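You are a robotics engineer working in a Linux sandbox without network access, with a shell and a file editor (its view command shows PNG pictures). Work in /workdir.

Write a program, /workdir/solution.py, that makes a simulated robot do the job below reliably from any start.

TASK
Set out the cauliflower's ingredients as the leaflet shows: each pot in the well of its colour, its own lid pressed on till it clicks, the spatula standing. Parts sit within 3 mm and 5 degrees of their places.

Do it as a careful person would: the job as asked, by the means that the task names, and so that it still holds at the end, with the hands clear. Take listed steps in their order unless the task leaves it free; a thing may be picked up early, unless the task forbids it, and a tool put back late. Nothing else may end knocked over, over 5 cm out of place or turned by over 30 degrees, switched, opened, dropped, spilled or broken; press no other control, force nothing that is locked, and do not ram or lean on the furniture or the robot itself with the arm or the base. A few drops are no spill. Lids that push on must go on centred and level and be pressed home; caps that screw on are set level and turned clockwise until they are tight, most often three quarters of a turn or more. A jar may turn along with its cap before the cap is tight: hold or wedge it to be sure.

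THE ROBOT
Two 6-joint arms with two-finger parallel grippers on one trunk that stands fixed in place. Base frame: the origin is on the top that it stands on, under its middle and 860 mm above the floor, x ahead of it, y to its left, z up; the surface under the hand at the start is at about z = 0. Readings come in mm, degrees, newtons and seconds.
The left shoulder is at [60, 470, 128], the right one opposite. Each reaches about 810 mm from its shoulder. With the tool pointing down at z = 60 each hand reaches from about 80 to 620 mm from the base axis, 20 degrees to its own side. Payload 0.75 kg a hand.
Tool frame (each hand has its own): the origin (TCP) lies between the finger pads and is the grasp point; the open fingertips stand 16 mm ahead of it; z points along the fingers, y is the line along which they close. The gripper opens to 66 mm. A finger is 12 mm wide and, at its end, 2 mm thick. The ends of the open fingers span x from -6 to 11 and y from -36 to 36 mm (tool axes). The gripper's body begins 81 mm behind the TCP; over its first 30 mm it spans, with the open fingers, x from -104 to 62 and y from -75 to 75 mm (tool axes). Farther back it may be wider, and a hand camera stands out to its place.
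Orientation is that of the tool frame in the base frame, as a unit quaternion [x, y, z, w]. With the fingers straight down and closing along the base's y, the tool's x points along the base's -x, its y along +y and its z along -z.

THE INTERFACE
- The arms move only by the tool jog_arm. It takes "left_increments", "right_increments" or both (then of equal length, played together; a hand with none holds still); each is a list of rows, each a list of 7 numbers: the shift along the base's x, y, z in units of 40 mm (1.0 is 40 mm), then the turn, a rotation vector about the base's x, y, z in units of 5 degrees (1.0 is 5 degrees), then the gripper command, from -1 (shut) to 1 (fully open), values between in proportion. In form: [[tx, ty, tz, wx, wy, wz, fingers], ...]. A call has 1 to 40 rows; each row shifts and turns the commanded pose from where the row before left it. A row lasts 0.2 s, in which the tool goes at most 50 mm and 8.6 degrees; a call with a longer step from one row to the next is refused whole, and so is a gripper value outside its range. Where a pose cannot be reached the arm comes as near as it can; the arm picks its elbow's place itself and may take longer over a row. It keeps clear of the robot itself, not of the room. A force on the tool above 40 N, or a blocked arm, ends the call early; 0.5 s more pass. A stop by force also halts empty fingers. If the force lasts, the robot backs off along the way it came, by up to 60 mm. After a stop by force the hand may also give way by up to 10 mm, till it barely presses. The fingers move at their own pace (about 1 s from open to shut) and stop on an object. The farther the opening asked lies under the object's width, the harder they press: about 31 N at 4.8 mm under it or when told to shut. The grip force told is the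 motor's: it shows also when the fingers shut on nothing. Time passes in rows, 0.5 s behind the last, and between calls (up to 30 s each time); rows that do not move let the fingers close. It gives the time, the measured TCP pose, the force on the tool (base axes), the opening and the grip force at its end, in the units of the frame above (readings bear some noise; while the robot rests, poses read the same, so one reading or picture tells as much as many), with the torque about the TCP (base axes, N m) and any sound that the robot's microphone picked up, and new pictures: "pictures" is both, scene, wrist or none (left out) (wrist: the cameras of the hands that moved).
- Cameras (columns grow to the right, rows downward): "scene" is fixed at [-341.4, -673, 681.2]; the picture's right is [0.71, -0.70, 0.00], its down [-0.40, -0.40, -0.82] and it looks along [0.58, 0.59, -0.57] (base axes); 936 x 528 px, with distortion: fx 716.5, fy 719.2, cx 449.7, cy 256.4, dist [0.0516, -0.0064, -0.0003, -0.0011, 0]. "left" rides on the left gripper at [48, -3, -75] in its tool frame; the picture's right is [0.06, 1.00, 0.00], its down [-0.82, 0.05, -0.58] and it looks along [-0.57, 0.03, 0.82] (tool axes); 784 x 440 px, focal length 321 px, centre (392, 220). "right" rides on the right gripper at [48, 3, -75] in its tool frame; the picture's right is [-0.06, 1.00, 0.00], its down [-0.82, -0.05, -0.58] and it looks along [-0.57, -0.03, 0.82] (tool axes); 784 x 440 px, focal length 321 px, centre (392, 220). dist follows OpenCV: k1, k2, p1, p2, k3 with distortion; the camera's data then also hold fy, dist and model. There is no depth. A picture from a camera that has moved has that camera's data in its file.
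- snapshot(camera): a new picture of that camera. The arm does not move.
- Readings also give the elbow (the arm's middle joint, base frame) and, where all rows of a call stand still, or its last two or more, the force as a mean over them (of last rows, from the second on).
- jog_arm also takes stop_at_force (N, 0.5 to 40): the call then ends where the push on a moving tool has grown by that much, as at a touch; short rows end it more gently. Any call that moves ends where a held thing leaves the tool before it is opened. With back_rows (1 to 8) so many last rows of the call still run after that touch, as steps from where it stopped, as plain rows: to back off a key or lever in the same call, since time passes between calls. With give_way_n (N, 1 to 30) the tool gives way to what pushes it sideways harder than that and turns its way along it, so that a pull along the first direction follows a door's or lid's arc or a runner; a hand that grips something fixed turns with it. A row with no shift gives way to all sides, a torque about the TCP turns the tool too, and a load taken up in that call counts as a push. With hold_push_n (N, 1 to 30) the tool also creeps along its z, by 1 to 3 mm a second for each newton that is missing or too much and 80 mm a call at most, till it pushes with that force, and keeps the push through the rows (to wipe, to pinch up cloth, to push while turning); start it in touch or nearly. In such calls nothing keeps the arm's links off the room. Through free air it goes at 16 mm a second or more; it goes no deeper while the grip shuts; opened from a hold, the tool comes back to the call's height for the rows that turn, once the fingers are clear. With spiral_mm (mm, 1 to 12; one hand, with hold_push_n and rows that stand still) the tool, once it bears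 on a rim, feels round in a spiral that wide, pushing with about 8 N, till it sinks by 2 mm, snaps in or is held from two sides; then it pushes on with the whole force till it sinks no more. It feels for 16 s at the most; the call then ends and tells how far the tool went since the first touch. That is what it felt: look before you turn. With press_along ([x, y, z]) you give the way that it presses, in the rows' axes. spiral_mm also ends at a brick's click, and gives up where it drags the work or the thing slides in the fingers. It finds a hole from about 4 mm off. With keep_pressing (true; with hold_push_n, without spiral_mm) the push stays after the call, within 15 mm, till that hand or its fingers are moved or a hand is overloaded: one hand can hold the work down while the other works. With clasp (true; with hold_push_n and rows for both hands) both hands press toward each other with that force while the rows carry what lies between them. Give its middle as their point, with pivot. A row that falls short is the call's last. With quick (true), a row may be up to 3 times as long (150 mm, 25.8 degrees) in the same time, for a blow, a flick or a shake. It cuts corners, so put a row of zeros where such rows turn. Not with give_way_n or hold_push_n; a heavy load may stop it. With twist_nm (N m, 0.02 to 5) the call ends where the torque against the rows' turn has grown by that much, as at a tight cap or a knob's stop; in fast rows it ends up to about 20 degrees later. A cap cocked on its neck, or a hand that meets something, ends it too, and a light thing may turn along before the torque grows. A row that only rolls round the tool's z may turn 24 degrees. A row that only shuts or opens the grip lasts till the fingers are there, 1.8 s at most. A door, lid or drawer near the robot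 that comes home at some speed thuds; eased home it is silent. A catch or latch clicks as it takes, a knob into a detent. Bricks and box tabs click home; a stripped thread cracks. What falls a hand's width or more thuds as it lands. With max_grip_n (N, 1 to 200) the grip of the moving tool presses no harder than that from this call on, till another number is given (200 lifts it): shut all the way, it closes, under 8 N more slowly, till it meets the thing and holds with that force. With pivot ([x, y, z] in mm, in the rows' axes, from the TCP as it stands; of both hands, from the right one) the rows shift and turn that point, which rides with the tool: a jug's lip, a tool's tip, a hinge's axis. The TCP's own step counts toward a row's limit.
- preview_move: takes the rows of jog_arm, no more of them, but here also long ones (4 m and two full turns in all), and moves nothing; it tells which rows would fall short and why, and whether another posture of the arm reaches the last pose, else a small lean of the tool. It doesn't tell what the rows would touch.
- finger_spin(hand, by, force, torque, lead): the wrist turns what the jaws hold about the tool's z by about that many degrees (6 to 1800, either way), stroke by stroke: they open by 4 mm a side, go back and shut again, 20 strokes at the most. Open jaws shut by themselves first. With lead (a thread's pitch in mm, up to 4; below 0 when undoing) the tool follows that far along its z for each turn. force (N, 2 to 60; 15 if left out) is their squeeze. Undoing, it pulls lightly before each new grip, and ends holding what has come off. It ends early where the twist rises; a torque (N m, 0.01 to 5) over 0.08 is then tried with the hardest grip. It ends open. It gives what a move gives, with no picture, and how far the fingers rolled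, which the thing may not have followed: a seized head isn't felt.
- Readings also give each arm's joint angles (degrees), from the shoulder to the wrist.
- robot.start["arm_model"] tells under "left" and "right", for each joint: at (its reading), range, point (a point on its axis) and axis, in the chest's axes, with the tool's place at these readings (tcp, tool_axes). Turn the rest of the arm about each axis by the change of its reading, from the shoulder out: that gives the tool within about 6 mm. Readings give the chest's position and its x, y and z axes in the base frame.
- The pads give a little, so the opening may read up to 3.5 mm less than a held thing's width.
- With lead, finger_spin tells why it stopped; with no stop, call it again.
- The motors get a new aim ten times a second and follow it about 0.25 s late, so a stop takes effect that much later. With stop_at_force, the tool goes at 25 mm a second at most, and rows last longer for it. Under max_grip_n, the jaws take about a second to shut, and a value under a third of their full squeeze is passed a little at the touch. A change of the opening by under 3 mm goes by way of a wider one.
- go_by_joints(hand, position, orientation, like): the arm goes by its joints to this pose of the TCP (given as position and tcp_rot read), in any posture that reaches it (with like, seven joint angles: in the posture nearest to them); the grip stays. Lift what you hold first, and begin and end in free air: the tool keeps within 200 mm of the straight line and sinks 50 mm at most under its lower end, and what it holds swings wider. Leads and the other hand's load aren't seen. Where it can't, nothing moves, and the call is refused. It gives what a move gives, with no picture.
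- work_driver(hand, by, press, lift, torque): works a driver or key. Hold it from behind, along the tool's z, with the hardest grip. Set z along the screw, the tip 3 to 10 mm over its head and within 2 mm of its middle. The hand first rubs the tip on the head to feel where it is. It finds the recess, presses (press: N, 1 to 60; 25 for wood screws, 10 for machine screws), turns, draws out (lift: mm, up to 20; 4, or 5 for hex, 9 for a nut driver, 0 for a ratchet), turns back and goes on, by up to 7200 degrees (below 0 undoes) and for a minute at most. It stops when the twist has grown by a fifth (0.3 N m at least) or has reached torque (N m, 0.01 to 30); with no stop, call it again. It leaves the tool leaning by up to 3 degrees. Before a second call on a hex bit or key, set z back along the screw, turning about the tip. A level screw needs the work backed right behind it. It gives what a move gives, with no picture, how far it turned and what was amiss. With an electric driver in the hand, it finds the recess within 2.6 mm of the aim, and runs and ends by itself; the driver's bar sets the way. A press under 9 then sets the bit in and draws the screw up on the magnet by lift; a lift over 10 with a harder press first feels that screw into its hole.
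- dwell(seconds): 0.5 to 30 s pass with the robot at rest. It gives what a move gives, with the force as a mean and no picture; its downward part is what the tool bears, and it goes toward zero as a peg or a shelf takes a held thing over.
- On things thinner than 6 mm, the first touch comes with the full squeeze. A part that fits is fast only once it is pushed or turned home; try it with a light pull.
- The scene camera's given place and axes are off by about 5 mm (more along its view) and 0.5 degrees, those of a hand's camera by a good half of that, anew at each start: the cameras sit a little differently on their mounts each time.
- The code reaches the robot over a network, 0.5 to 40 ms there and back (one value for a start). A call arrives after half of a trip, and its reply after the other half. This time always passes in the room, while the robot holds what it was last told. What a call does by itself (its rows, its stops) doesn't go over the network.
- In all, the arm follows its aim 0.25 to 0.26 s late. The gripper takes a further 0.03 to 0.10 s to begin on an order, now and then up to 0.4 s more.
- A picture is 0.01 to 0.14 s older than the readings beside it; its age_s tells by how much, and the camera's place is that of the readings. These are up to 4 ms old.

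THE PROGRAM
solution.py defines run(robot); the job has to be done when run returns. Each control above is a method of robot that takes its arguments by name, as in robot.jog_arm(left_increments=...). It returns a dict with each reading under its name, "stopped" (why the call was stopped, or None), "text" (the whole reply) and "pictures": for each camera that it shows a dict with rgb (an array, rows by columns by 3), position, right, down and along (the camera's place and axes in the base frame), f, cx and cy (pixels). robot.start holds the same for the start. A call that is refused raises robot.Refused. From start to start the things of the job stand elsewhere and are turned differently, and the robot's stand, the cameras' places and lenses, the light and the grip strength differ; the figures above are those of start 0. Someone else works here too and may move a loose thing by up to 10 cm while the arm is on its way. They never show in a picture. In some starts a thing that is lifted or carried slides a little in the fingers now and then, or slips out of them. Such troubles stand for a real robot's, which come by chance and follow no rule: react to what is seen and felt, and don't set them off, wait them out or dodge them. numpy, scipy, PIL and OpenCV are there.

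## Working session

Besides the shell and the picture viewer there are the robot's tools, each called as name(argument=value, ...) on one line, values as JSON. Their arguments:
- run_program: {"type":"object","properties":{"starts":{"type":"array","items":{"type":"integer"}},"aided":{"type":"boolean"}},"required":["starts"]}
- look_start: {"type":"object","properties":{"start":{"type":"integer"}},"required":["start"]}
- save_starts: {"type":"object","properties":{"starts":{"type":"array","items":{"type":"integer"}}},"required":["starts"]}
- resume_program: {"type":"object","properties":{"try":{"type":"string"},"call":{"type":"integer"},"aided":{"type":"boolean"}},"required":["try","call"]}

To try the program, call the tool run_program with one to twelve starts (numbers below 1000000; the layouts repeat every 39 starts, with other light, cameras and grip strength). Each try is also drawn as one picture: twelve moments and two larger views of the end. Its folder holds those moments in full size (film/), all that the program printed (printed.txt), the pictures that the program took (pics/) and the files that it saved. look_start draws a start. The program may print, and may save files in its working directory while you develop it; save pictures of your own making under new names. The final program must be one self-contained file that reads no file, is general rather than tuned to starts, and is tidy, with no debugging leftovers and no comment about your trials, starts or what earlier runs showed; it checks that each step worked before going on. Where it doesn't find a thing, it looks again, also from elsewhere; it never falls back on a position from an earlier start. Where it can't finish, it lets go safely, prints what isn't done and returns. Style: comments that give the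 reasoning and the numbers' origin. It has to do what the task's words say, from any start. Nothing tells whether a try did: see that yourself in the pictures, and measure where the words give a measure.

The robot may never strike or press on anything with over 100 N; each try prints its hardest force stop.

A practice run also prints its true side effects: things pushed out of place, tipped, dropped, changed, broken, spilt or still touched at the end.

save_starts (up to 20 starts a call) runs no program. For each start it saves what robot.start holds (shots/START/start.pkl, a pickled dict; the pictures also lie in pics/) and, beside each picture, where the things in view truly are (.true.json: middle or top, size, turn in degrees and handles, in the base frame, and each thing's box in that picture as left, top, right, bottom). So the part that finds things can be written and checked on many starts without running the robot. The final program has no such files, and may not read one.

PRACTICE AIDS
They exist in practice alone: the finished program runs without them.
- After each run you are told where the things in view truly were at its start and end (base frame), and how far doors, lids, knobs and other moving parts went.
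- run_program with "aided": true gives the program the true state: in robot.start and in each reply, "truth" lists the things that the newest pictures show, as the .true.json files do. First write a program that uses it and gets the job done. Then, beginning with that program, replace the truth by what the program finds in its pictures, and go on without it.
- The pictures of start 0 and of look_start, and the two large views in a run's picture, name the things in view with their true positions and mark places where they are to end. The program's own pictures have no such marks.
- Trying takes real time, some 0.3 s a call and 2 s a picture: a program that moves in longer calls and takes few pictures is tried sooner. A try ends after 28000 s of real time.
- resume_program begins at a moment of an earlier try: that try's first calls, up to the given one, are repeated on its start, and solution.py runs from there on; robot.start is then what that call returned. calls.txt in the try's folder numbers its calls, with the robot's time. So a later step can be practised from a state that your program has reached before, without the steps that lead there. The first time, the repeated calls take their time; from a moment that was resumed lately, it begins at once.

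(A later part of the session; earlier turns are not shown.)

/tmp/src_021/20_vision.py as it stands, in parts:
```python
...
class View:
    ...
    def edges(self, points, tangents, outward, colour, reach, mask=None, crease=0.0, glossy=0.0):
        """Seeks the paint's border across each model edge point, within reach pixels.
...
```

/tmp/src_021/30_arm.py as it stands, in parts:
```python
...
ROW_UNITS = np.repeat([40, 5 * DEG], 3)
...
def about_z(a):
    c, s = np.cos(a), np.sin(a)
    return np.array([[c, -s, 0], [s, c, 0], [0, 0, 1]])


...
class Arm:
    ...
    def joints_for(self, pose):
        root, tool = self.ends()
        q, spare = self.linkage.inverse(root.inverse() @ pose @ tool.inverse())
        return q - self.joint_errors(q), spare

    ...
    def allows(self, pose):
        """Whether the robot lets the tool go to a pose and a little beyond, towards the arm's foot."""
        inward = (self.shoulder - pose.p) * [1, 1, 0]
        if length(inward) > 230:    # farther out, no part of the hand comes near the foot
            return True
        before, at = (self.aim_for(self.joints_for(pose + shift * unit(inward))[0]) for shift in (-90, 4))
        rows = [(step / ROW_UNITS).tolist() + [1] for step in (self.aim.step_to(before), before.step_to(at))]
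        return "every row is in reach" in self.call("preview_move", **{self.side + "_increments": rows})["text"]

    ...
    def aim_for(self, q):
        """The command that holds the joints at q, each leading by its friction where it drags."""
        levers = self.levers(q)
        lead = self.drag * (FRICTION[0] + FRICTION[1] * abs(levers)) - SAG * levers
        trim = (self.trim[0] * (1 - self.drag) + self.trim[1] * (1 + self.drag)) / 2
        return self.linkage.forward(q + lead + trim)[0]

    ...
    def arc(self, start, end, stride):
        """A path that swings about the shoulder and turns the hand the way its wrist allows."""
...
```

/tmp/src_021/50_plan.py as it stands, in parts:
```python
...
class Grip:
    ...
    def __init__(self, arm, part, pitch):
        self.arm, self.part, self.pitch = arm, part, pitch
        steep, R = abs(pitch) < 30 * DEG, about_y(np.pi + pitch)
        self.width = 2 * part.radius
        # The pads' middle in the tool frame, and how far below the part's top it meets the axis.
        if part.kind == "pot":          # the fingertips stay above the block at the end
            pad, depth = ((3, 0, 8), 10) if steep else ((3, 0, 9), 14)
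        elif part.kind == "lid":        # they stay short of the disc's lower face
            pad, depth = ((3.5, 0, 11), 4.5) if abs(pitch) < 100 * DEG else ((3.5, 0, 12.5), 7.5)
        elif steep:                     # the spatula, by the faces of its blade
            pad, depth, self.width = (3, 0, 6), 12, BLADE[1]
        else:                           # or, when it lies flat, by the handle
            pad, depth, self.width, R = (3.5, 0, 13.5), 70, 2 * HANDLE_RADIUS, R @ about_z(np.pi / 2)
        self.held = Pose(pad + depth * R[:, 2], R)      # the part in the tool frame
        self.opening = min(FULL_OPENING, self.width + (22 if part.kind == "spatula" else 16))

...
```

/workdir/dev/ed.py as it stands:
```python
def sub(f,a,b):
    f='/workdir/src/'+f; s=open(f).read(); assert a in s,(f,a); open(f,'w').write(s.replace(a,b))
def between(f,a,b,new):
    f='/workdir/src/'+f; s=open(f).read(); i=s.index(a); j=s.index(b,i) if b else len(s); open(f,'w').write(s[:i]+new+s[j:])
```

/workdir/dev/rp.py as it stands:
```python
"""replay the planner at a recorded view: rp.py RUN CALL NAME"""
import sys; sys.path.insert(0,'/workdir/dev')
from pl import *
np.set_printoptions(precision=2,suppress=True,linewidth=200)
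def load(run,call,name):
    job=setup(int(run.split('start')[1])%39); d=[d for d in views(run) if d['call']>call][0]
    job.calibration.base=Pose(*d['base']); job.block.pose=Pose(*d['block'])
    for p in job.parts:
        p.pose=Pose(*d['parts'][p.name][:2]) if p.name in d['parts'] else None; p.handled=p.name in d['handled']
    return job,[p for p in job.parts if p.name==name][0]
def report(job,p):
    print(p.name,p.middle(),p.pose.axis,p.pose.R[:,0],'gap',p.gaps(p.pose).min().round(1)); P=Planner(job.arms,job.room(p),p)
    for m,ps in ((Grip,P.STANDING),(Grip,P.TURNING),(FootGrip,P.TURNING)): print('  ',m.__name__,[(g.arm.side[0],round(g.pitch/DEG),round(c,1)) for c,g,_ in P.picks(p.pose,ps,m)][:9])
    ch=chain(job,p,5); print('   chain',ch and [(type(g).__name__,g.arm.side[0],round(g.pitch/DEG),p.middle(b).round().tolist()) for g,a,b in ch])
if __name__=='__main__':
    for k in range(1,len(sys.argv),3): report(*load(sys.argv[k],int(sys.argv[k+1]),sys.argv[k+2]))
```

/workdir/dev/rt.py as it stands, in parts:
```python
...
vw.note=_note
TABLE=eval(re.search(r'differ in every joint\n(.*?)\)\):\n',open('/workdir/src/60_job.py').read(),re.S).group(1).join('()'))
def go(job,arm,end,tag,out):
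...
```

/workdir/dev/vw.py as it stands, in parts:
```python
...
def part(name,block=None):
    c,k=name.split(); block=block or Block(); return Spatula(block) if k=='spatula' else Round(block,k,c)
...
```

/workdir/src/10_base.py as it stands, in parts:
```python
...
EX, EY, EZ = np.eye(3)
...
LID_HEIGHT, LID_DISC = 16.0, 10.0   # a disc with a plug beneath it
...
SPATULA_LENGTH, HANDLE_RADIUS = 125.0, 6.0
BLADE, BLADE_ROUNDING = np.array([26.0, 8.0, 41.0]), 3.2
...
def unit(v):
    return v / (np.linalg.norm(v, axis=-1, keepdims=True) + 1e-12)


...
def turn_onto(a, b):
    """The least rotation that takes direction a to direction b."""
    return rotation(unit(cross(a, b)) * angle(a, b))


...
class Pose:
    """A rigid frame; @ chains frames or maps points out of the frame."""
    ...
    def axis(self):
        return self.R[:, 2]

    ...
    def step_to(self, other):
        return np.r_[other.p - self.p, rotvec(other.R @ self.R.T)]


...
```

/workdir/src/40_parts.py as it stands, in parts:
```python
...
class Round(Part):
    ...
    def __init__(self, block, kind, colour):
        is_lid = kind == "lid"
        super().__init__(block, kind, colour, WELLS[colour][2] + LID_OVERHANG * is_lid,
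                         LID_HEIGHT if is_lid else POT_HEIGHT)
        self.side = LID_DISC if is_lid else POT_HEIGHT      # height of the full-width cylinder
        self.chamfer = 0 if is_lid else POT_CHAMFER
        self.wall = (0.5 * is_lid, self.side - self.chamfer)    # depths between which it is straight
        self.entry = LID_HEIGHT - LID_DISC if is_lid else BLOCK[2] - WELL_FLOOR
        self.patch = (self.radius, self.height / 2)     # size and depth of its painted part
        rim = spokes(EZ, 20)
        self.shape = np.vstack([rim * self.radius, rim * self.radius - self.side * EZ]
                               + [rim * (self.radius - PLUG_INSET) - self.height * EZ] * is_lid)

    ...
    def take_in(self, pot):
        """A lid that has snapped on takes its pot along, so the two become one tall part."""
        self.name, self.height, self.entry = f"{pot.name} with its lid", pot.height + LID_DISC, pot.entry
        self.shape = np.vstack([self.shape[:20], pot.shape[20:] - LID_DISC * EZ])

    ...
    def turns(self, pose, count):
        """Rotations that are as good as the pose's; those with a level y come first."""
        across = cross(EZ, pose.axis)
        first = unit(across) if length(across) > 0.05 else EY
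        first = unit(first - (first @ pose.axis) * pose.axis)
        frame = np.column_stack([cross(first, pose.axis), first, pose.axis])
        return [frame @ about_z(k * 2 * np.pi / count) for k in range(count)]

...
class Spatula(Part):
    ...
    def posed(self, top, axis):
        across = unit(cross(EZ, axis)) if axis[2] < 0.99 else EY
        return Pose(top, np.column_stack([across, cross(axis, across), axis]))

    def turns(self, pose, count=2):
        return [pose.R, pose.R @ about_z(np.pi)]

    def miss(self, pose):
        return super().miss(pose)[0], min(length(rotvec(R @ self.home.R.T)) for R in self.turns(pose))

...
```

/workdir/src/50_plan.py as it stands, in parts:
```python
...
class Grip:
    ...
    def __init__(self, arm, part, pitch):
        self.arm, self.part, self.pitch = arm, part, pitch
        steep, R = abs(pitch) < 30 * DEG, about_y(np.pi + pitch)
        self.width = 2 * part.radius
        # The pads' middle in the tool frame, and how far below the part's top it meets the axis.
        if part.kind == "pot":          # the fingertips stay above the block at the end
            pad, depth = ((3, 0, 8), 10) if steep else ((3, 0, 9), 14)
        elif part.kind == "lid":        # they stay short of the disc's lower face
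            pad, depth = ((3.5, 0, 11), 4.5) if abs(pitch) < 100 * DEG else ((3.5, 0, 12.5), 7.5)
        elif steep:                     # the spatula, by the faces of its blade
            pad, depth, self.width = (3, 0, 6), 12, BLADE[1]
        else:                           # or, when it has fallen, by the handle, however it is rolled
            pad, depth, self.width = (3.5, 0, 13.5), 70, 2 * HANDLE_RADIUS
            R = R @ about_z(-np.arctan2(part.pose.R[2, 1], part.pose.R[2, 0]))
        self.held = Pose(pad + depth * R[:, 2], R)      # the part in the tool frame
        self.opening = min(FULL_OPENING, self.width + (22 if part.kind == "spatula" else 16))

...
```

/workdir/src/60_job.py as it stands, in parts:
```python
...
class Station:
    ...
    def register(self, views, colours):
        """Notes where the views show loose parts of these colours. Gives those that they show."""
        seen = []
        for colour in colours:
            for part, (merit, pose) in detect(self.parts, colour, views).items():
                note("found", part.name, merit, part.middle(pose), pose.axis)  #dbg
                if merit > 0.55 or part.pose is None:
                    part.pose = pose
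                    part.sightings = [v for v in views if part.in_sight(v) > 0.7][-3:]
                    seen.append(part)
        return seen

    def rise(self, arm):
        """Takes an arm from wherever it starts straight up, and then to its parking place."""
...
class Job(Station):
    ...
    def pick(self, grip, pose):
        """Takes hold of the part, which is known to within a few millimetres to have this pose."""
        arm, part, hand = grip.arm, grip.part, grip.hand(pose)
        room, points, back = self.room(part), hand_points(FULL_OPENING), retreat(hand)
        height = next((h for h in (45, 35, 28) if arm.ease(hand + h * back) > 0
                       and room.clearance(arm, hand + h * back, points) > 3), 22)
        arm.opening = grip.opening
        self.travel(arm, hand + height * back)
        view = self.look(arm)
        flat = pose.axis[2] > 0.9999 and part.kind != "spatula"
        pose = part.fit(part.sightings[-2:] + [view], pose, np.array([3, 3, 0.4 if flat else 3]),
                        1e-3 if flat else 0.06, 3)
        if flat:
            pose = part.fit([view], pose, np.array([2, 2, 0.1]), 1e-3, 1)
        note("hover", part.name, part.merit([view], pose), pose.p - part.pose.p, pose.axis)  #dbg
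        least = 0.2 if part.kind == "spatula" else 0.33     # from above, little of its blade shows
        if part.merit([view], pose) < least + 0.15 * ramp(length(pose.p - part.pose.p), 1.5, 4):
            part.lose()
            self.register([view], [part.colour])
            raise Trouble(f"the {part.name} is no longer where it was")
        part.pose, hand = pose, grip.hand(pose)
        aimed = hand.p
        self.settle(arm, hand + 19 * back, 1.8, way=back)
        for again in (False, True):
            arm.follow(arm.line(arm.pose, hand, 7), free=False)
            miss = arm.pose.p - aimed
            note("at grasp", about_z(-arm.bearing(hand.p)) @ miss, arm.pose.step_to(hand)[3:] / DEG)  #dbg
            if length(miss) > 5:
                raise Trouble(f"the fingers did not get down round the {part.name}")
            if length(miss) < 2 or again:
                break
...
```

```bash
cd /workdir && python3 - <<'E'
import sys; sys.path.insert(0,'dev')
from ed import *
f='40_parts.py'
sub(f,'''        self.shape = np.vstack([rim * self.radius, rim * self.radius - self.side * EZ]
''','''        self.shape = np.vstack([rim * self.radius - depth * EZ for depth in np.arange(0, self.side + 1, 10)]
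''')
sub(f,'''np.vstack([self.shape[:20], pot.shape[20:] - LID_DISC * EZ])''','''np.vstack([self.shape, pot.shape - LID_DISC * EZ])''')
sub(f,'''    def turns(self, pose, count=2):
        return [pose.R, pose.R @ about_z(np.pi)]
''','''    def turns(self, pose, count=2):
        """Either face will do. A fallen one is taken by its round handle, so its roll is left out."""
        R = pose.R if pose.axis[2] > 0.7 else self.posed(pose.p, pose.axis).R
        return [R, R @ about_z(np.pi)]
''')
sub('50_plan.py','''        else:                           # or, when it has fallen, by the handle, however it is rolled
            pad, depth, self.width = (3.5, 0, 13.5), 70, 2 * HANDLE_RADIUS
            R = R @ about_z(-np.arctan2(part.pose.R[2, 1], part.pose.R[2, 0]))
''','''        else:                           # or, when it has fallen, by the handle
            pad, depth, self.width = (3.5, 0, 13.5), 70, 2 * HANDLE_RADIUS
''')
sub('60_job.py','''        flat = pose.axis[2] > 0.9999 and part.kind != "spatula"
''','''        planned, flat = pose, pose.axis[2] > 0.9999 and part.kind != "spatula"
''')
sub('60_job.py','''        part.pose, hand = pose, grip.hand(pose)
        aimed = hand.p
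''','''        part.pose = pose
        if grip.width != BLADE[1]:      # on anything round, the turn about its axis stays as planned
            pose = Pose(pose.p, turn_onto(planned.axis, pose.axis) @ planned.R)
        hand = grip.hand(pose)
        aimed = hand.p
''')
between('30_arm.py','''        before, at = (self.aim_for''','''        return "every row is in reach"''','''        path = self.arc(self.pose, pose + -90 * unit(inward), 200) + [pose + 4 * unit(inward)]
        aims = [self.aim] + [self.aim_for(self.joints_for(p)[0]) for p in path]
        rows = [(a.step_to(b) / ROW_UNITS).tolist() + [1] for a, b in zip(aims, aims[1:])]
''')
E
python3 dev/rp.py 024_start0 373 "pink spatula" 024_start1 341 "pink spatula" 024_start3 349 "pink spatula" 024_start14 451 "pink spatula" 024_start28 48 "teal pot" | grep "chain\|gap"; python3 dev/mc.py spatula 160 | tail -5
```

```text
pink spatula [  -0.53 -240.24   17.75] [-0.7   0.71 -0.  ] [-0.71 -0.7   0.11] gap -0.2
   chain None
pink spatula [  25.31 -265.3    17.37] [-0.51  0.86 -0.01] [-0.85 -0.5   0.15] gap -1.0
   chain None
pink spatula [  28.87 -332.07   16.25] [-1.    0.02  0.04] [-0.01 -0.97  0.24] gap -4.2
   chain None
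pink spatula [  96.82 -230.11   17.08] [0.52 0.86 0.02] [-0.83  0.5   0.24] gap -1.9
   chain None
teal pot [181.87 249.77  19.9 ] [0. 0. 1.] [ 1. -0. -0.] gap -0.1
   chain [('Grip', 'l', 0, [48.0, -44.0, 52.0])]
156 pink spatula [47.0, -307.0, 18.0] [-1.0, 0.0, 0.0] None 0 [320.0, -50.0]
157 pink spatula [67.0, -315.0, 18.0] [0.1, 1.0, 0.0] None 0 [320.0, 50.0]
158 pink spatula [22.0, -360.0, 18.0] [0.8, 0.6, 0.0] None 0 [320.0, -50.0]
159 pink spatula [54.0, -328.0, 18.0] [0.1, 1.0, 0.0] None 0 [270.0, 0.0]
spatula ok 0 of 160 max cpu 0 carries [160]
```

```bash
cd /workdir && python3 - <<'E'
import sys; sys.path.insert(0,'dev')
from ed import *
sub('50_plan.py','''        else:                           # or, when it has fallen, by the handle
            pad, depth, self.width = (3.5, 0, 13.5), 70, 2 * HANDLE_RADIUS
''','''        else:                           # or, when it lies flat, by the handle
            pad, depth, self.width = (3.5, 0, 13.5), 70, 2 * HANDLE_RADIUS
            R = R @ about_z(np.pi / 2)
''')
E
python3 dev/rp.py 024_start0 373 "pink spatula" 024_start1 341 "pink spatula" 024_start3 349 "pink spatula" 024_start14 451 "pink spatula" | grep "chain\|gap"; python3 dev/mc.py spatula 160 | tail -5
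```

```text
pink spatula [  -0.53 -240.24   17.75] [-0.7   0.71 -0.  ] [-0.71 -0.7   0.11] gap -0.2
   chain [('Grip', 'r', 90, [-40.0, -255.0, 18.0]), ('Grip', 'r', 52, [-70.0, -210.0, 74.0]), ('Grip', 'r', 0, [-45.0, -132.0, 94.0])]
pink spatula [  25.31 -265.3    17.37] [-0.51  0.86 -0.01] [-0.85 -0.5   0.15] gap -1.0
   chain [('Grip', 'r', 90, [-10.0, -255.0, 18.0]), ('Grip', 'r', 52, [-55.0, -210.0, 74.0]), ('Grip', 'r', 0, [-45.0, -132.0, 94.0])]
pink spatula [  28.87 -332.07   16.25] [-1.    0.02  0.04] [-0.01 -0.97  0.24] gap -4.2
   chain [('Grip', 'r', -90, [-40.0, -330.0, 18.0]), ('Grip', 'r', 52, [-40.0, -210.0, 74.0]), ('Grip', 'r', 0, [-45.0, -132.0, 94.0])]
pink spatula [  96.82 -230.11   17.08] [0.52 0.86 0.02] [-0.83  0.5   0.24] gap -1.9
   chain [('Grip', 'r', 90, [50.0, -255.0, 18.0]), ('Grip', 'r', 52, [20.0, -210.0, 74.0]), ('Grip', 'r', 0, [-45.0, -132.0, 94.0])]
121 pink spatula [151.0, -372.0, 6.0] [-0.0, -1.0, 0.0] None 0 [320.0, -50.0]
spatula ok 159 of 160 max cpu 1 carries [  1   0 101  58]
```

```bash
cd /workdir && python3 - <<'E'
import sys; sys.path.insert(0,'dev')
from ed import *
sub('60_job.py','''        if grip.width != BLADE[1]:      # on anything round, the turn about its axis stays as planned
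''','''        if planned.axis[2] < 0.7:       # the hand is not to follow the roll of a part that lies
''')
E
grep -h "^\[34[23] \|^\[35[23] " runs/023_start0/notes.txt | grep -v route | cut -c1-170;  grep -h "^\[40[01] \|^\[43[23] \|^\[47[89] " runs/023_start14/notes.txt | grep -v route | cut -c1-170; python3 dev/vw.py 023_start0 343,353 2 1; cp pics/a.png pics/b.png; python3 dev/vw.py 023_start14 401,433 2 1; python3 -c "
import cv2,numpy as np; cv2.imwrite('pics/a.png',np.vstack([cv2.imread('pics/b.png'),cv2.imread('pics/a.png')]))"
```

```text
[343 736s] hover green lid 0.31 [ 0.05 0.62 -0.21] [ 0.02 0.06 -1. ]
[343 736s] found green lid 0.71 [-190.86 -72.31 9.6 ] [ 0.01 0.1 -0.99]
[343 736s] TROUBLE the green lid is no longer where it was
[353 778s] hover green lid 0.27 [ 0.07 0.47 -0.2 ] [ 0.01 0.05 -1. ]
[353 778s] found green lid 0.72 [-190.92 -72.13 9.49] [ 0.03 0.1 -0.99]
[353 778s] TROUBLE the green lid is no longer where it was
[401 873s] hover orange lid 0.27 [ 0.2 0.18 -0.53] [ 0.01 0.02 -1. ]
[401 873s] TROUBLE the orange lid is no longer where it was
[433 1002s] hover orange lid 0.24 [ 0.16 0.18 -0.66] [-0. 0.01 -1. ]
[433 1002s] TROUBLE the orange lid is no longer where it was
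[479 1175s] hover orange lid 0.27 [ 0. 0.14 -0.45] [ 0.02 0.02 -1. ]
[479 1175s] TROUBLE the orange lid is no longer where it was
```

View /workdir/pics/a.png

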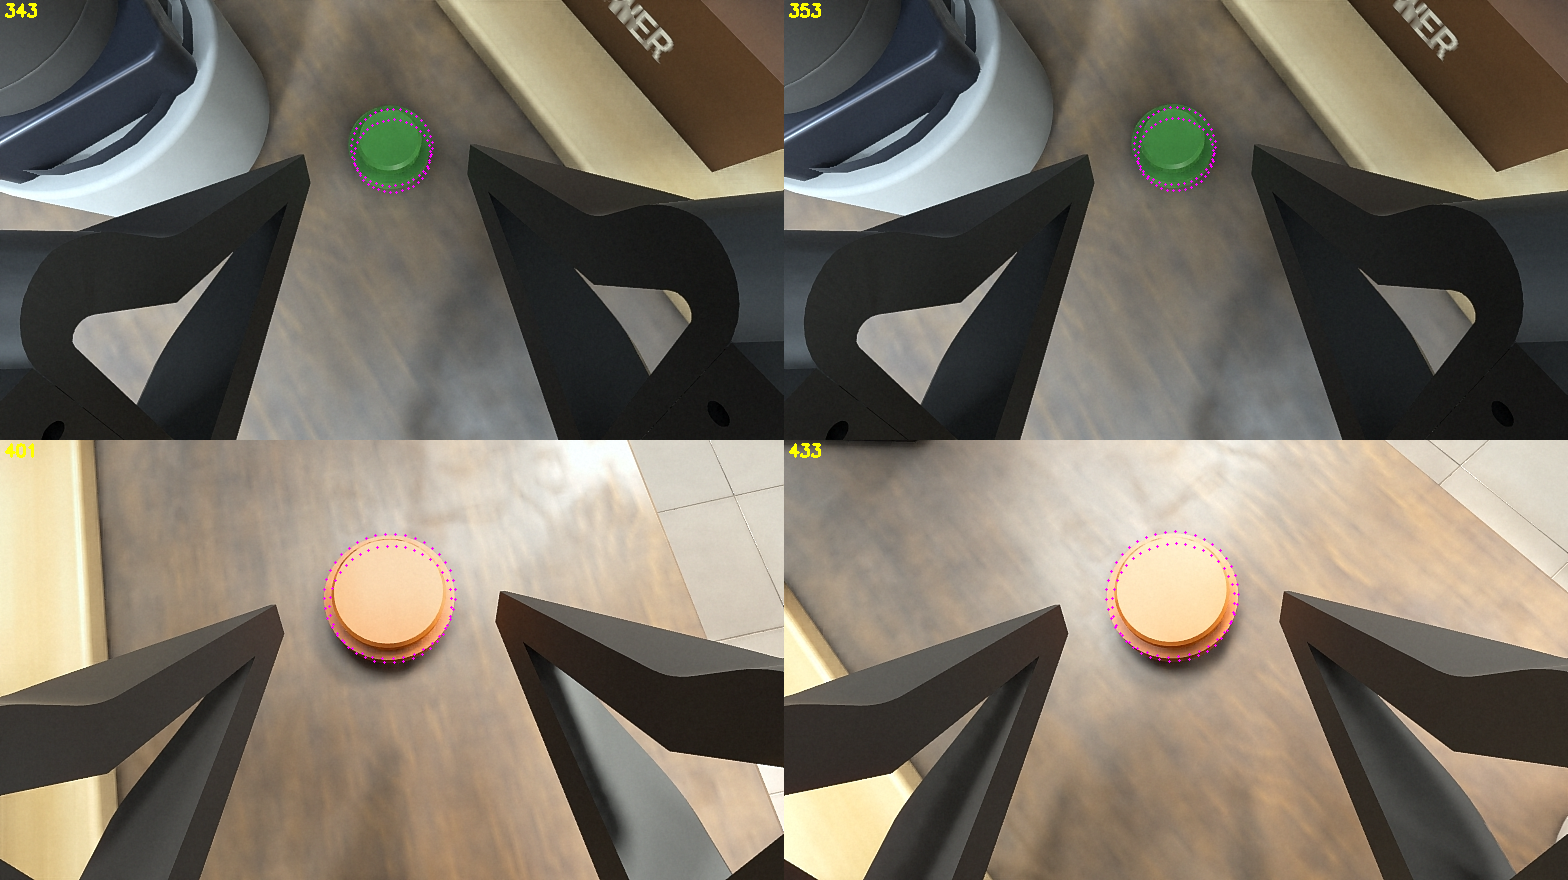

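```bash
cd /workdir && python3 - <<'E'
import sys; sys.path.insert(0,'dev')
from ed import *
f='60_job.py'
sub(f,'''planned, flat = pose, pose.axis[2] > 0.9999 and''','''planned, flat = pose, abs(pose.axis[2]) > 0.9999 and''')
sub(f,'''        least = 0.2 if part.kind == "spatula" else 0.33     # from above, little of its blade shows
''','''        # Seen from above, the spatula's blade and a lid's underside show few clear edges.
        least = 0.2 if part.kind == "spatula" or pose.axis[2] < -0.5 else 0.33
''')
E
cat src/20_vision.py; cat src/*.py | grep -v '#dbg$' | awk 'length>110{c++} length>100{d++} END{print c,d}'
```

```text
# ---------------------------------------------------------------------------------- pictures

# Hue (degrees), its half range, and the least saturation where dark and where bright, after white
# balance. Board and walnut share the hues of yellow and orange; highlights bleach every paint.
PAINT = {"purple": (272, 28, 0.24, 0.20), "teal": (182, 26, 0.28, 0.24),
         "yellow": (54, 14, 0.48, 0.38), "orange": (26, 10, 0.58, 0.40),
         "green": (118, 38, 0.26, 0.20), "red": (-2, 14, 0.46, 0.30),
         "blue": (222, 18, 0.30, 0.26), "pink": (325, 28, 0.17, 0.17),
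         "wood": (40, 16, 0.2, 0.16)}
# The rings' colours under neutral light, against which a camera's cast is measured.
NEUTRAL = {"purple": (123, 83, 166), "teal": (49, 139, 146), "green": (84, 153, 80),
           "blue": (58, 95, 182), "red": (184, 66, 62)}

# A finger in the tool frame, y counted outward from half the opening; triangulated from pictures
# of the open and the shut gripper. First its three clean silhouette edges, each with the side on
# which the background lies, then the corners of its blade and of its root.
FINGER_EDGES = [((9.1, 1.5, 15.5), (18.1, 22, -30), (1, 1, 1)),
                ((9.1, 0, 15.5), (-0.7, 0, 15.5), (0, -1, 0)),
                ((-0.7, 0, 15.5), (-17.6, 4.7, -30), (-1, -1, 0))]
FINGER_HULLS = [np.array(corners, float) for corners in (
    [(9.1, 0, 15.5), (9.1, 1.5, 15.5), (-0.7, 0, 15.5), (-0.7, 1.5, 15.5),
     (20.5, 4, -42), (20.5, 27.5, -42), (-28, 7, -58), (-28, 30, -58)],
    [(21, 4, -38), (21, 33, -38), (27, 4, -47), (27, 33, -47), (28, 4, -60), (28, 33, -60)])]


def paint_share(rgb, colour):
    """How surely (0 to 1) each pixel shows the given paint, a white label or a black finger."""
    hue, sat, value = cv2.split(cv2.cvtColor(rgb, cv2.COLOR_RGB2HSV))
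    if colour == "white":
        return ramp(sat, 0.32, 0.2) * ramp(value, 70, 110)
    if colour == "black":
        return ramp(value, 110, 70)
    middle, half, dark, bright = PAINT[colour]
    least = dark + (bright - dark) * ramp(value, 130, 200)
    off = np.abs((hue - middle + 180) % 360 - 180)
    return (ramp(off, half + 4, half - 4) * ramp(sat, least - 0.07, least + 0.07)
            * ramp(sat * value, 14, 28))


class View:
    """A hand camera's picture with the camera's pose (axes: right, down, along)."""

    def __init__(self, picture, pose, balance):
        self.rgb = cv2.GaussianBlur(np.asarray(picture["rgb"], np.uint8), (0, 0), 0.6)
        self.focal, self.centre = picture["f"], np.array([picture["cx"], picture["cy"]])
        self.pose, self.balance = pose, balance
        self.whole = np.zeros(self.rgb.shape[:2], np.uint8)
        self.whole[4:-4, 4:-4] = 1
        self.clear = self.whole.copy()      # the fingers get blanked in this one
        self.paints = {}
        # Glare is clipped at white before the camera's gain, so labels and highlights are equally bright.
        self.white = np.maximum(np.percentile(self.rgb[::3, ::3], 99.7, (0, 1)), 170).astype(np.float32)

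    def project(self, points):
        local = (points - self.pose.p) @ self.pose.R
        return local[..., :2] / np.maximum(local[..., 2:], 1.0) * self.focal + self.centre

    def scale(self, point):
        """Pixels per mm at a point."""
        return self.focal / max((point - self.pose.p) @ self.pose.axis, 1.0)

    def on_level(self, pixels, z):
        rays = (pixels - self.centre) / self.focal @ self.pose.R.T[:2] + self.pose.axis
        return self.pose.p + rays * (z - self.pose.p[2]) / np.minimum(rays[..., 2:], -0.05)

    def colours(self, pixels=None):
        rgb = self.rgb
        if pixels is not None:
            rgb = cv2.remap(rgb, pixels.astype(np.float32), None, cv2.INTER_LINEAR)
        return rgb * self.balance.astype(np.float32)

    def paint(self, colour):
        if colour not in self.paints:
            self.paints = {colour: paint_share(self.colours(), colour).astype(np.float32)}
        return self.paints[colour]

    def shows(self, pixels, mask=None):
        mask = self.clear if mask is None else mask
        column, row = np.clip(np.round(pixels), 0, np.array(mask.shape[::-1]) - 1).astype(int).T
        return mask[row, column] > 0

    def cover(self, mask, points, margin):
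        """Blanks the convex body with these corners in the mask."""
        if np.min((points - self.pose.p) @ self.pose.axis) > 2:
            hull = cv2.convexHull(np.round(self.project(points)).astype(np.int32))
            cv2.fillConvexPoly(mask, hull, 0)
            cv2.polylines(mask, [hull], True, 0, 2 * margin + 1)

    def blobs(self, colour, mask):
        """Middle (pixels) and convex outline of each patch of a paint."""
        patch = ((self.paint(colour) > 0.5) & (mask > 0)).astype(np.uint8)
        patch = cv2.morphologyEx(patch, cv2.MORPH_CLOSE, np.ones((3, 3), np.uint8))
        for contour in cv2.findContours(patch, cv2.RETR_EXTERNAL, cv2.CHAIN_APPROX_SIMPLE)[0]:
            hull = cv2.convexHull(contour)
            m = cv2.moments(hull)
            if m["m00"] > 60:
                yield np.array([m["m10"], m["m01"]]) / m["m00"], hull

    def labels(self, colour, radius):
        """The middle (pixels) of each white disc of a radius that is rimmed with a paint's hue.

        Glare can bleach a lid beyond the paint test; against its own label it still shows its hue.
        """
        pale = ((self.rgb / self.white).min(2) * self.clear).astype(np.float32)
        for least in (0.93, 0.8):
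            for contour in cv2.findContours((pale > least).astype(np.uint8), cv2.RETR_LIST, cv2.CHAIN_APPROX_NONE)[0]:
                area = -cv2.contourArea(contour, oriented=True)     # holes count as negative
                if area < 100:
                    continue
                middle, axes, _ = cv2.fitEllipse(contour)
                sizes = np.array(cv2.fitEllipse(self.on_level(contour, 20)[..., :2].astype(np.float32))[1]) / 2
                if abs(area / (np.prod(axes) * np.pi / 4) - 1) < 0.06 and min(abs(sizes / radius - 1)) < 0.11:
                    label, rim = (np.median(self.colours((middle + k * (contour - middle)))[:, 0], 0) for k in (0.85, 1.2))
                    hue, sat, _ = cv2.cvtColor((rim / (label + 1))[None, None], cv2.COLOR_RGB2HSV)[0, 0]
                    if sat > 0.1 and abs(wrap((hue - PAINT[colour][0]) * DEG)) < (PAINT[colour][1] + 14) * DEG:
                        yield np.array(middle)

    def normals(self, points, tangents, outward):
        """The outward directions in the picture, square to a model's edges."""
        pixels = self.project(points)
        normal = unit(self.project(points + 0.1 * tangents) - pixels)[:, ::-1] * [1, -1]
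        side = np.sum(normal * (self.project(points + 0.1 * outward) - pixels), 1, keepdims=True)
        return normal * np.where(side < 0, -1, 1)

    def best_shift(self, points, tangents, outward, colour, reach):
        """The shift (pixels, up to reach) that lays most of a model's edges on the paint's border."""
        grid = np.linspace(-reach, reach, 17)
        shifts = np.stack(np.meshgrid(grid, grid), -1).reshape(-1, 1, 2)
        pixels = self.project(points) + shifts
        across = max(1.5, reach / 8) * self.normals(points, tangents, outward)
        inside, outside = (cv2.remap(self.paint(colour), at.astype(np.float32), None, cv2.INTER_LINEAR)
                           for at in (pixels - across, pixels + across))
        return shifts[np.argmax(np.sum(inside * (1 - outside), 1)), 0]

    def edges(self, points, tangents, outward, colour, reach, mask=None, crease=0.0, glossy=0.0):
        """Seeks the paint's border across each model edge point, within reach pixels.

        A crease may have the same paint on both sides. A glossy wall mirrors its surroundings, so
        there any sharp border counts for a little. Gives for the points in view: the point, the
        offset's gradient by the point's position, the offset in pixels and the edge's quality.
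        """
        pixels = self.project(points)
        seen = self.shows(pixels, mask)
        points, pixels, tangents, outward = (a[seen] for a in (points, pixels, tangents, outward))
        crease, glossy = ((a + np.zeros(len(seen)))[seen, None] for a in (crease, glossy))
        if not len(points):
            return points, points, np.zeros(0), np.zeros(0)
        normal = self.normals(points, tangents, outward)
        steps = np.arange(-reach - 2.5, reach + 2.6, 0.5)
        rgb = self.colours(pixels[:, None] + normal[:, None] * steps[:, None])
        share = paint_share(rgb, colour)
        # A highlight may bleach a rim altogether; orange and yellow fade as soon as their red is clipped.
        bleached = np.maximum(ramp(rgb.min(2), 160, 210) * (colour != "black"), ramp(
            rgb[..., 0] / self.balance[0] / self.white[0], 0.9, 0.96) * (colour in ("orange", "yellow")))
        lit = np.maximum(share, 0.6 * bleached)
        inside = np.maximum(lit[:, :-8], lit[:, 2:-6])
        outside = np.minimum(share[:, 8:], share[:, 6:-2])
        jump = np.linalg.norm(rgb[:, 6:-2] - rgb[:, 2:-6], axis=2)
        border = np.maximum(np.clip(inside - (0.8 - 0.45 * crease) * outside, 0, 1),
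                            glossy * np.minimum(0.35, 14 / np.maximum(jump, 1)) * (1 - outside + inside))
        steps, each = steps[4:-4], np.arange(len(points))
        score = border * jump + 0.02 * glossy * jump
        best = 1 + np.argmax((score / (1 + (steps / (reach + 1)) ** 2))[:, 1:-1], 1)
        before, at, after = (jump[each, best + k] for k in (-1, 0, 1))
        peak = np.clip((after - before) / (2 * np.maximum(2 * at - before - after, 1e-3)), -1, 1)
        quality = np.maximum(ramp(border[each, best], 0.15, 0.6), 0.45 * glossy[:, 0]) * ramp(at, 8, 24)
        depth = np.maximum((points - self.pose.p) @ self.pose.axis, 1.0)
        slant = np.sum(normal * (pixels - self.centre), 1) / self.focal
        gradient = np.c_[normal, -slant] @ self.pose.R.T * (self.focal / depth)[:, None]
        return points, gradient, steps[best] + 0.5 * peak, quality


def robust_step(edges, pivot, spread, pull, reach):
    """One outlier-proof least-squares step of a rigid model towards its measured edges.

    spread is the expected error of each of the six coordinates and pull the step back to the
    expected pose. Gives the step and the information that the edges alone hold.
    """
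    points, gradient, offset, quality = (np.concatenate(a) for a in zip(*edges))
    J = np.hstack([gradient, cross(points - pivot, gradient)])
    prior, step = 1 / np.asarray(spread) ** 2, np.zeros(6)
    tolerance = max(0.6, reach / 4)
    for widen in (2, 1, 1):
        weight = quality / (1 + ((offset - J @ step) / (tolerance * widen)) ** 2) / tolerance ** 2
        information = (J.T * weight) @ J
        step = np.linalg.solve(information + np.diag(prior), J.T @ (weight * offset) + prior * pull)
    return step, information


def agreement(edges, tolerance=1.3):
    """For each edge point, how well (0 to 1) the picture bears it out."""
    return np.concatenate([quality * ramp(np.abs(offset), 1.6 * tolerance, 0.6 * tolerance)
                           for _, _, offset, quality in edges])


def fit_rings(view, block, spread, hidden=(), reaches=(8, 4, 2, 2)):
    """Fits the block's rings; hidden lists the corners of bodies that stand in the way.

    Gives the camera's pose, the information on it, how many rings fit well, and how many should.
    """
    mask = view.clear.copy()
    for corners in hidden:
        view.cover(mask, corners, 4)
    expected, radial = view.pose, spokes(EZ, 48)

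    def measure(reach):
        return [view.edges(block.ring(c), cross(EZ, radial), radial, c, reach, mask) for c in WELLS]

    for reach in reaches:
        # Moving the camera is the same as moving the block the opposite way about the camera.
        step, information = robust_step(measure(reach), view.pose.p, spread,
                                        -view.pose.step_to(expected), reach)
        view.pose = view.pose.nudged(-step)
    edges = measure(2)
    count = sum(min(1.0, agreement([e]).sum() / 30) for e in edges)
    fitted, view.pose = view.pose, expected
    return fitted, information, count, sum(min(1.0, len(e[0]) / 36) for e in edges)


def find_block(view):
    """The camera's pose in the block's frame, from a view whose own pose is only roughly level.

    Any two patches of different paints propose a place for the block; the proposal that meets
    most other patches is then made exact on the rings. None if no block is in the picture.
    """
    patches = []
    for colour in COLOURS:
        for middle, hull in view.blobs(colour, view.clear):
            point = view.on_level(middle, BLOCK[2])
            radius = np.sqrt(cv2.contourArea(hull) / np.pi) / view.scale(point)
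            if 0.55 < radius / (WELLS[colour][2] + RING[1]) < 1.4:
                patches.append((complex(*WELLS[colour][:2]), complex(*point[:2]), middle))
    wells, places = (np.array([p[k] for p in patches]) for k in (0, 1))
    best = (4, None)
    for i in range(len(patches)):
        for j in np.flatnonzero(wells[:i] != wells[i]):
            turn = (places[i] - places[j]) / (wells[i] - wells[j])
            miss = np.abs(places[i] + turn * (wells - wells[i]) - places)
            merit = np.sum(ramp(miss, 20, 8))
            if 0.8 < abs(turn) < 1.25 and merit > best[0]:
                best = (merit, np.flatnonzero(miss < 14))
    if best[1] is None:
        return None
    points = np.array([[wells[i].real, wells[i].imag, BLOCK[2]] for i in best[1]])
    matrix = np.array([[view.focal, 0, view.centre[0]], [0, view.focal, view.centre[1]], [0, 0, 1]])
    solved, turn, shift = cv2.solvePnP(points, np.array([patches[i][2] for i in best[1]]), matrix,
                                       None, flags=cv2.SOLVEPNP_SQPNP)
    if not solved:
        return None
    rough, view.pose = view.pose, Pose(shift.ravel(), rotation(turn.ravel())).inverse()
    pose, _, count, _ = fit_rings(view, Block(), [30] * 3 + [0.1] * 3, reaches=(10, 8, 6, 4, 2, 2))
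    view.pose = rough
    return pose if count > 3.8 and pose.p[2] > BLOCK[2] else None


def colour_cast(view, block):
    """Channel gains that bring the rings in a well-placed view to their neutral colours."""
    ratios = []
    for colour, neutral in NEUTRAL.items():
        pixels = view.project(block.ring(colour, np.mean(RING), 36))
        pixels = pixels[view.shows(pixels)]
        if len(pixels) > 12:
            seen = np.median(view.colours(pixels[None])[0], 0) / view.balance
            ratios.append(np.log(np.array(neutral) / np.maximum(seen, 1)))
    # Glare greys every ring; over rings of opposite hues that cancels, and the cast remains.
    if len(ratios) < 4:
        return None
    cast = np.mean(ratios, 0)
    return cast - cast.mean()


def fit_fingers(view, width):
    """Where the open fingers are in a view whose pose is given in the tool frame.

    Gives the camera's true place in the tool frame, or None if the edges do not fit.
    """
    share = np.linspace(0.1, 0.9, 14)[:, None]
    lines = [(((np.array(a) + share * np.subtract(b, a)) + [0, width / 2, 0]) * [1, side, 1],
              np.tile(unit(np.subtract(b, a)) * [1, side, 1], (len(share), 1)),
              np.tile(np.multiply(out, [1, side, 1]), (len(share), 1)))
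             for a, b, out in FINGER_EDGES for side in (-1, 1)]
    given = view.pose
    for reach in (36, 24, 12, 6, 3, 3):
        edges = [view.edges(*line, "black", reach) for line in lines]
        step, _ = robust_step(edges, view.pose.p, [6] * 3 + [1e-5] * 3,
                              -view.pose.step_to(given), reach)
        view.pose = view.pose + -step[:3]
    return view.pose.p if agreement(edges, 2.0).mean() > 0.5 else None


10 75
```

```bash
cd /workdir && (time python3 dev/rt.py) 2>&1 | cut -c1-220
```

```text
0 16s 
1 20s 
2 7s 
3 16s orange lid x2; orange lid x2
4 21s orange lid x2; orange lid x2
5 8s purple pot x2
6 8s green pot x2
7 19s blue pot x2; blue pot x2
8 16s 
9 12s purple pot x2; red pot x2; blue pot x2; orange lid x2
10 8s purple pot x2; green pot x2; purple lid x2
11 15s 
12 7s purple pot x2; green lid x2
13 10s orange lid x2
14 17s purple pot x2; purple pot x2
15 20s orange lid x2; orange lid x2
16 14s blue lid x2; blue lid x2
17 6s green lid x2
18 8s purple lid x2
19 22s purple pot x2; blue lid x2; purple pot x2; blue lid x2
20 8s green pot x2; blue lid x2
21 17s orange lid x2; orange lid x2
22 6s 
23 20s orange lid x2; orange lid x2
24 5s 
25 7s purple pot x2
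26 8s 
27 13s 
28 13s 
29 10s orange lid x2; red lid x2
30 7s orange lid x2
31 7s purple pot x2
32 7s purple lid x2
33 9s orange lid x2; red lid x2
34 19s blue pot x2; red lid pinch; red lid x2; blue pot x2; red lid pinch; red lid x2
35 8s orange lid x2
36 7s purple pot x2
37 6s 
38 8s purple pot x2; red lid x2

real	3m52.192s
user	7m34.117s
sys	0m0.323s
```

```bash
cd /workdir && grep -n '' src/*.py | grep -v '#dbg$' | awk -F: '{l=$0; sub(/^[^:]*:[^:]*:/,"",l); if (length(l)>105) print length(l), $0}'; python3 -m pyflakes --version; python3 -m pycodestyle --version; for f in src/*.py; do echo "$f: $(head -2 $f | cut -c1-20 | tr '\n' '|') ... $(tail -2 $f | cut -c1-20 | tr '\n' '|')"; done
```

```text
106 src/20_vision.py:51:        # Glare is clipped at white before the camera's gain, so labels and highlights are equally bright.
118 src/20_vision.py:106:            for contour in cv2.findContours((pale > least).astype(np.uint8), cv2.RETR_LIST, cv2.CHAIN_APPROX_NONE)[0]:
111 src/20_vision.py:111:                sizes = np.array(cv2.fitEllipse(self.on_level(contour, 20)[..., :2].astype(np.float32))[1]) / 2
110 src/20_vision.py:112:                if abs(area / (np.prod(axes) * np.pi / 4) - 1) < 0.06 and min(abs(sizes / radius - 1)) < 0.11:
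123 src/20_vision.py:113:                    label, rim = (np.median(self.colours((middle + k * (contour - middle)))[:, 0], 0) for k in (0.85, 1.2))
111 src/20_vision.py:115:                    if sat > 0.1 and abs(wrap((hue - PAINT[colour][0]) * DEG)) < (PAINT[colour][1] + 14) * DEG:
106 src/20_vision.py:152:        # A highlight may bleach a rim altogether; orange and yellow fade as soon as their red is clipped.
112 src/30_arm.py:235:        return "every row is in reach" in self.call("preview_move", **{self.side + "_increments": rows})["text"]
107 src/30_arm.py:255:                raise Trouble(f"the {self.side} arm fell short: {self.reply['stopped'] or 'out of reach'}")
110 src/40_parts.py:51:        shift = view.best_shift(*self.outline(view, pose, 0, False)[:3], self.colour, 11 * view.scale(middle))
108 src/40_parts.py:151:        self.shape = np.vstack([rim * self.radius - depth * EZ for depth in np.arange(0, self.side + 1, 10)]
111 src/40_parts.py:163:        return upright(self.block.well(self.colour, WELL_FLOOR + POT_HEIGHT + LID_DISC * (self.kind == "lid")))
108 src/40_parts.py:213:                             np.tile(flank, (len(depths), 1)), np.zeros(len(depths)), np.ones(len(depths))))
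107 src/40_parts.py:227:        pixels = view.project(centre + self.radius * np.vstack([r * spokes(pose.axis, 12) for r in radii]))
112 src/40_parts.py:269:        if self.handled and length(view.project(self.middle(self.home)) - pixel) < 30 * view.scale(self.home.p):
107 src/40_parts.py:283:            HANDLE_RADIUS * spokes(EZ, 8) - depth * EZ for depth in np.linspace(BLADE[2], self.height, 4)])
110 src/40_parts.py:288:        return Pose(self.block.well("pink", WELL_FLOOR + self.height), self.block.pose.R @ about_z(np.pi / 2))
108 src/40_parts.py:316:        hull = corners[cv2.convexHull(view.project(corners).astype(np.float32), returnPoints=False).ravel()]
107 src/40_parts.py:408:    """Where the view may show a loose part of one colour: promise, pixel, and the lid if it is a label."""
108 src/40_parts.py:449:            starts = [(part, part.slid(view, pose)) for part in loose for pose in part.guesses(view, pixel)]
107 src/50_plan.py:28:    box_points((40, 63), (-16, 16), (-111, -82), 30), box_points((-104, -40), (-24, 24), (-160, -104), 30),
106 src/50_plan.py:48:        feet = [[*arm.shoulder[:2], *size] for arm in calibration.arms for size in ((116, 89), (65, 178))]
106 src/50_plan.py:297:        poses = [part.resting(s, EZ) for s in self.spots(part.radius - 3 * (part.kind == "lid"), towards)]
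108 src/50_plan.py:331:        yield self.relay(self.picks(pose, self.STANDING[:7] + np.pi), (part.resting(s, -EZ) for s in spots),
112 src/60_job.py:17:        self.parts = [*self.pots.values(), *self.lids.values(), Spatula(self.block)]    # in the leaflet's order
106 src/60_job.py:18:        self.parts[-1].last_seen = upright([*HOLDER[:2], BOARD[2] + SPATULA_LENGTH])    # to keep clear of
111 src/60_job.py:58:            pose, information, count, due = fit_rings(view, self.block, 1.5 * MODEL_SCATTER, hidden, (6, 3, 2))
118 src/60_job.py:77:            pose, _, count, due = fit_rings(view, trial, [10, 10, 0.5, 0.002, 0.002, 0.05], hidden, (20, 12, 6, 3, 2))
106 src/60_job.py:113:            end = self.calibration.base @ hand_pose([x, side * y, 290], side * heading * DEG, pitch * DEG)
106 src/60_job.py:121:        """Clear tool poses from rows of x, y, z, heading and pitch, mirrored and drawn in for the arm."""
110 src/60_job.py:284:            arm.follow(arm.line(arm.pose, goal + slant, 10) + [goal + slant * share for share in (1, 0.5, 0)])
107 src/60_job.py:393:            self.settle(arm, grip.hand(goal + (part.entry + 4) * EZ), 0.9, grip.held @ (-part.height * EZ))
src/10_base.py: """Sets out the ingr|| ...         on_board = n|        return np.ma|
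src/20_vision.py: # ------------------|| ... ||
src/30_arm.py: # ------------------|| ... ||
src/40_parts.py: || ...             del foun|    return found|
src/50_plan.py: # ------------------|| ...             raise Tr|        return plan|
src/60_job.py: # ------------------|| ...             if self.|                brea|
src/90_run.py: || ...     undone = [part.n|    print("Not done:|
python3.13: No module named pyflakes
python3.13: No module named pycodestyle
```

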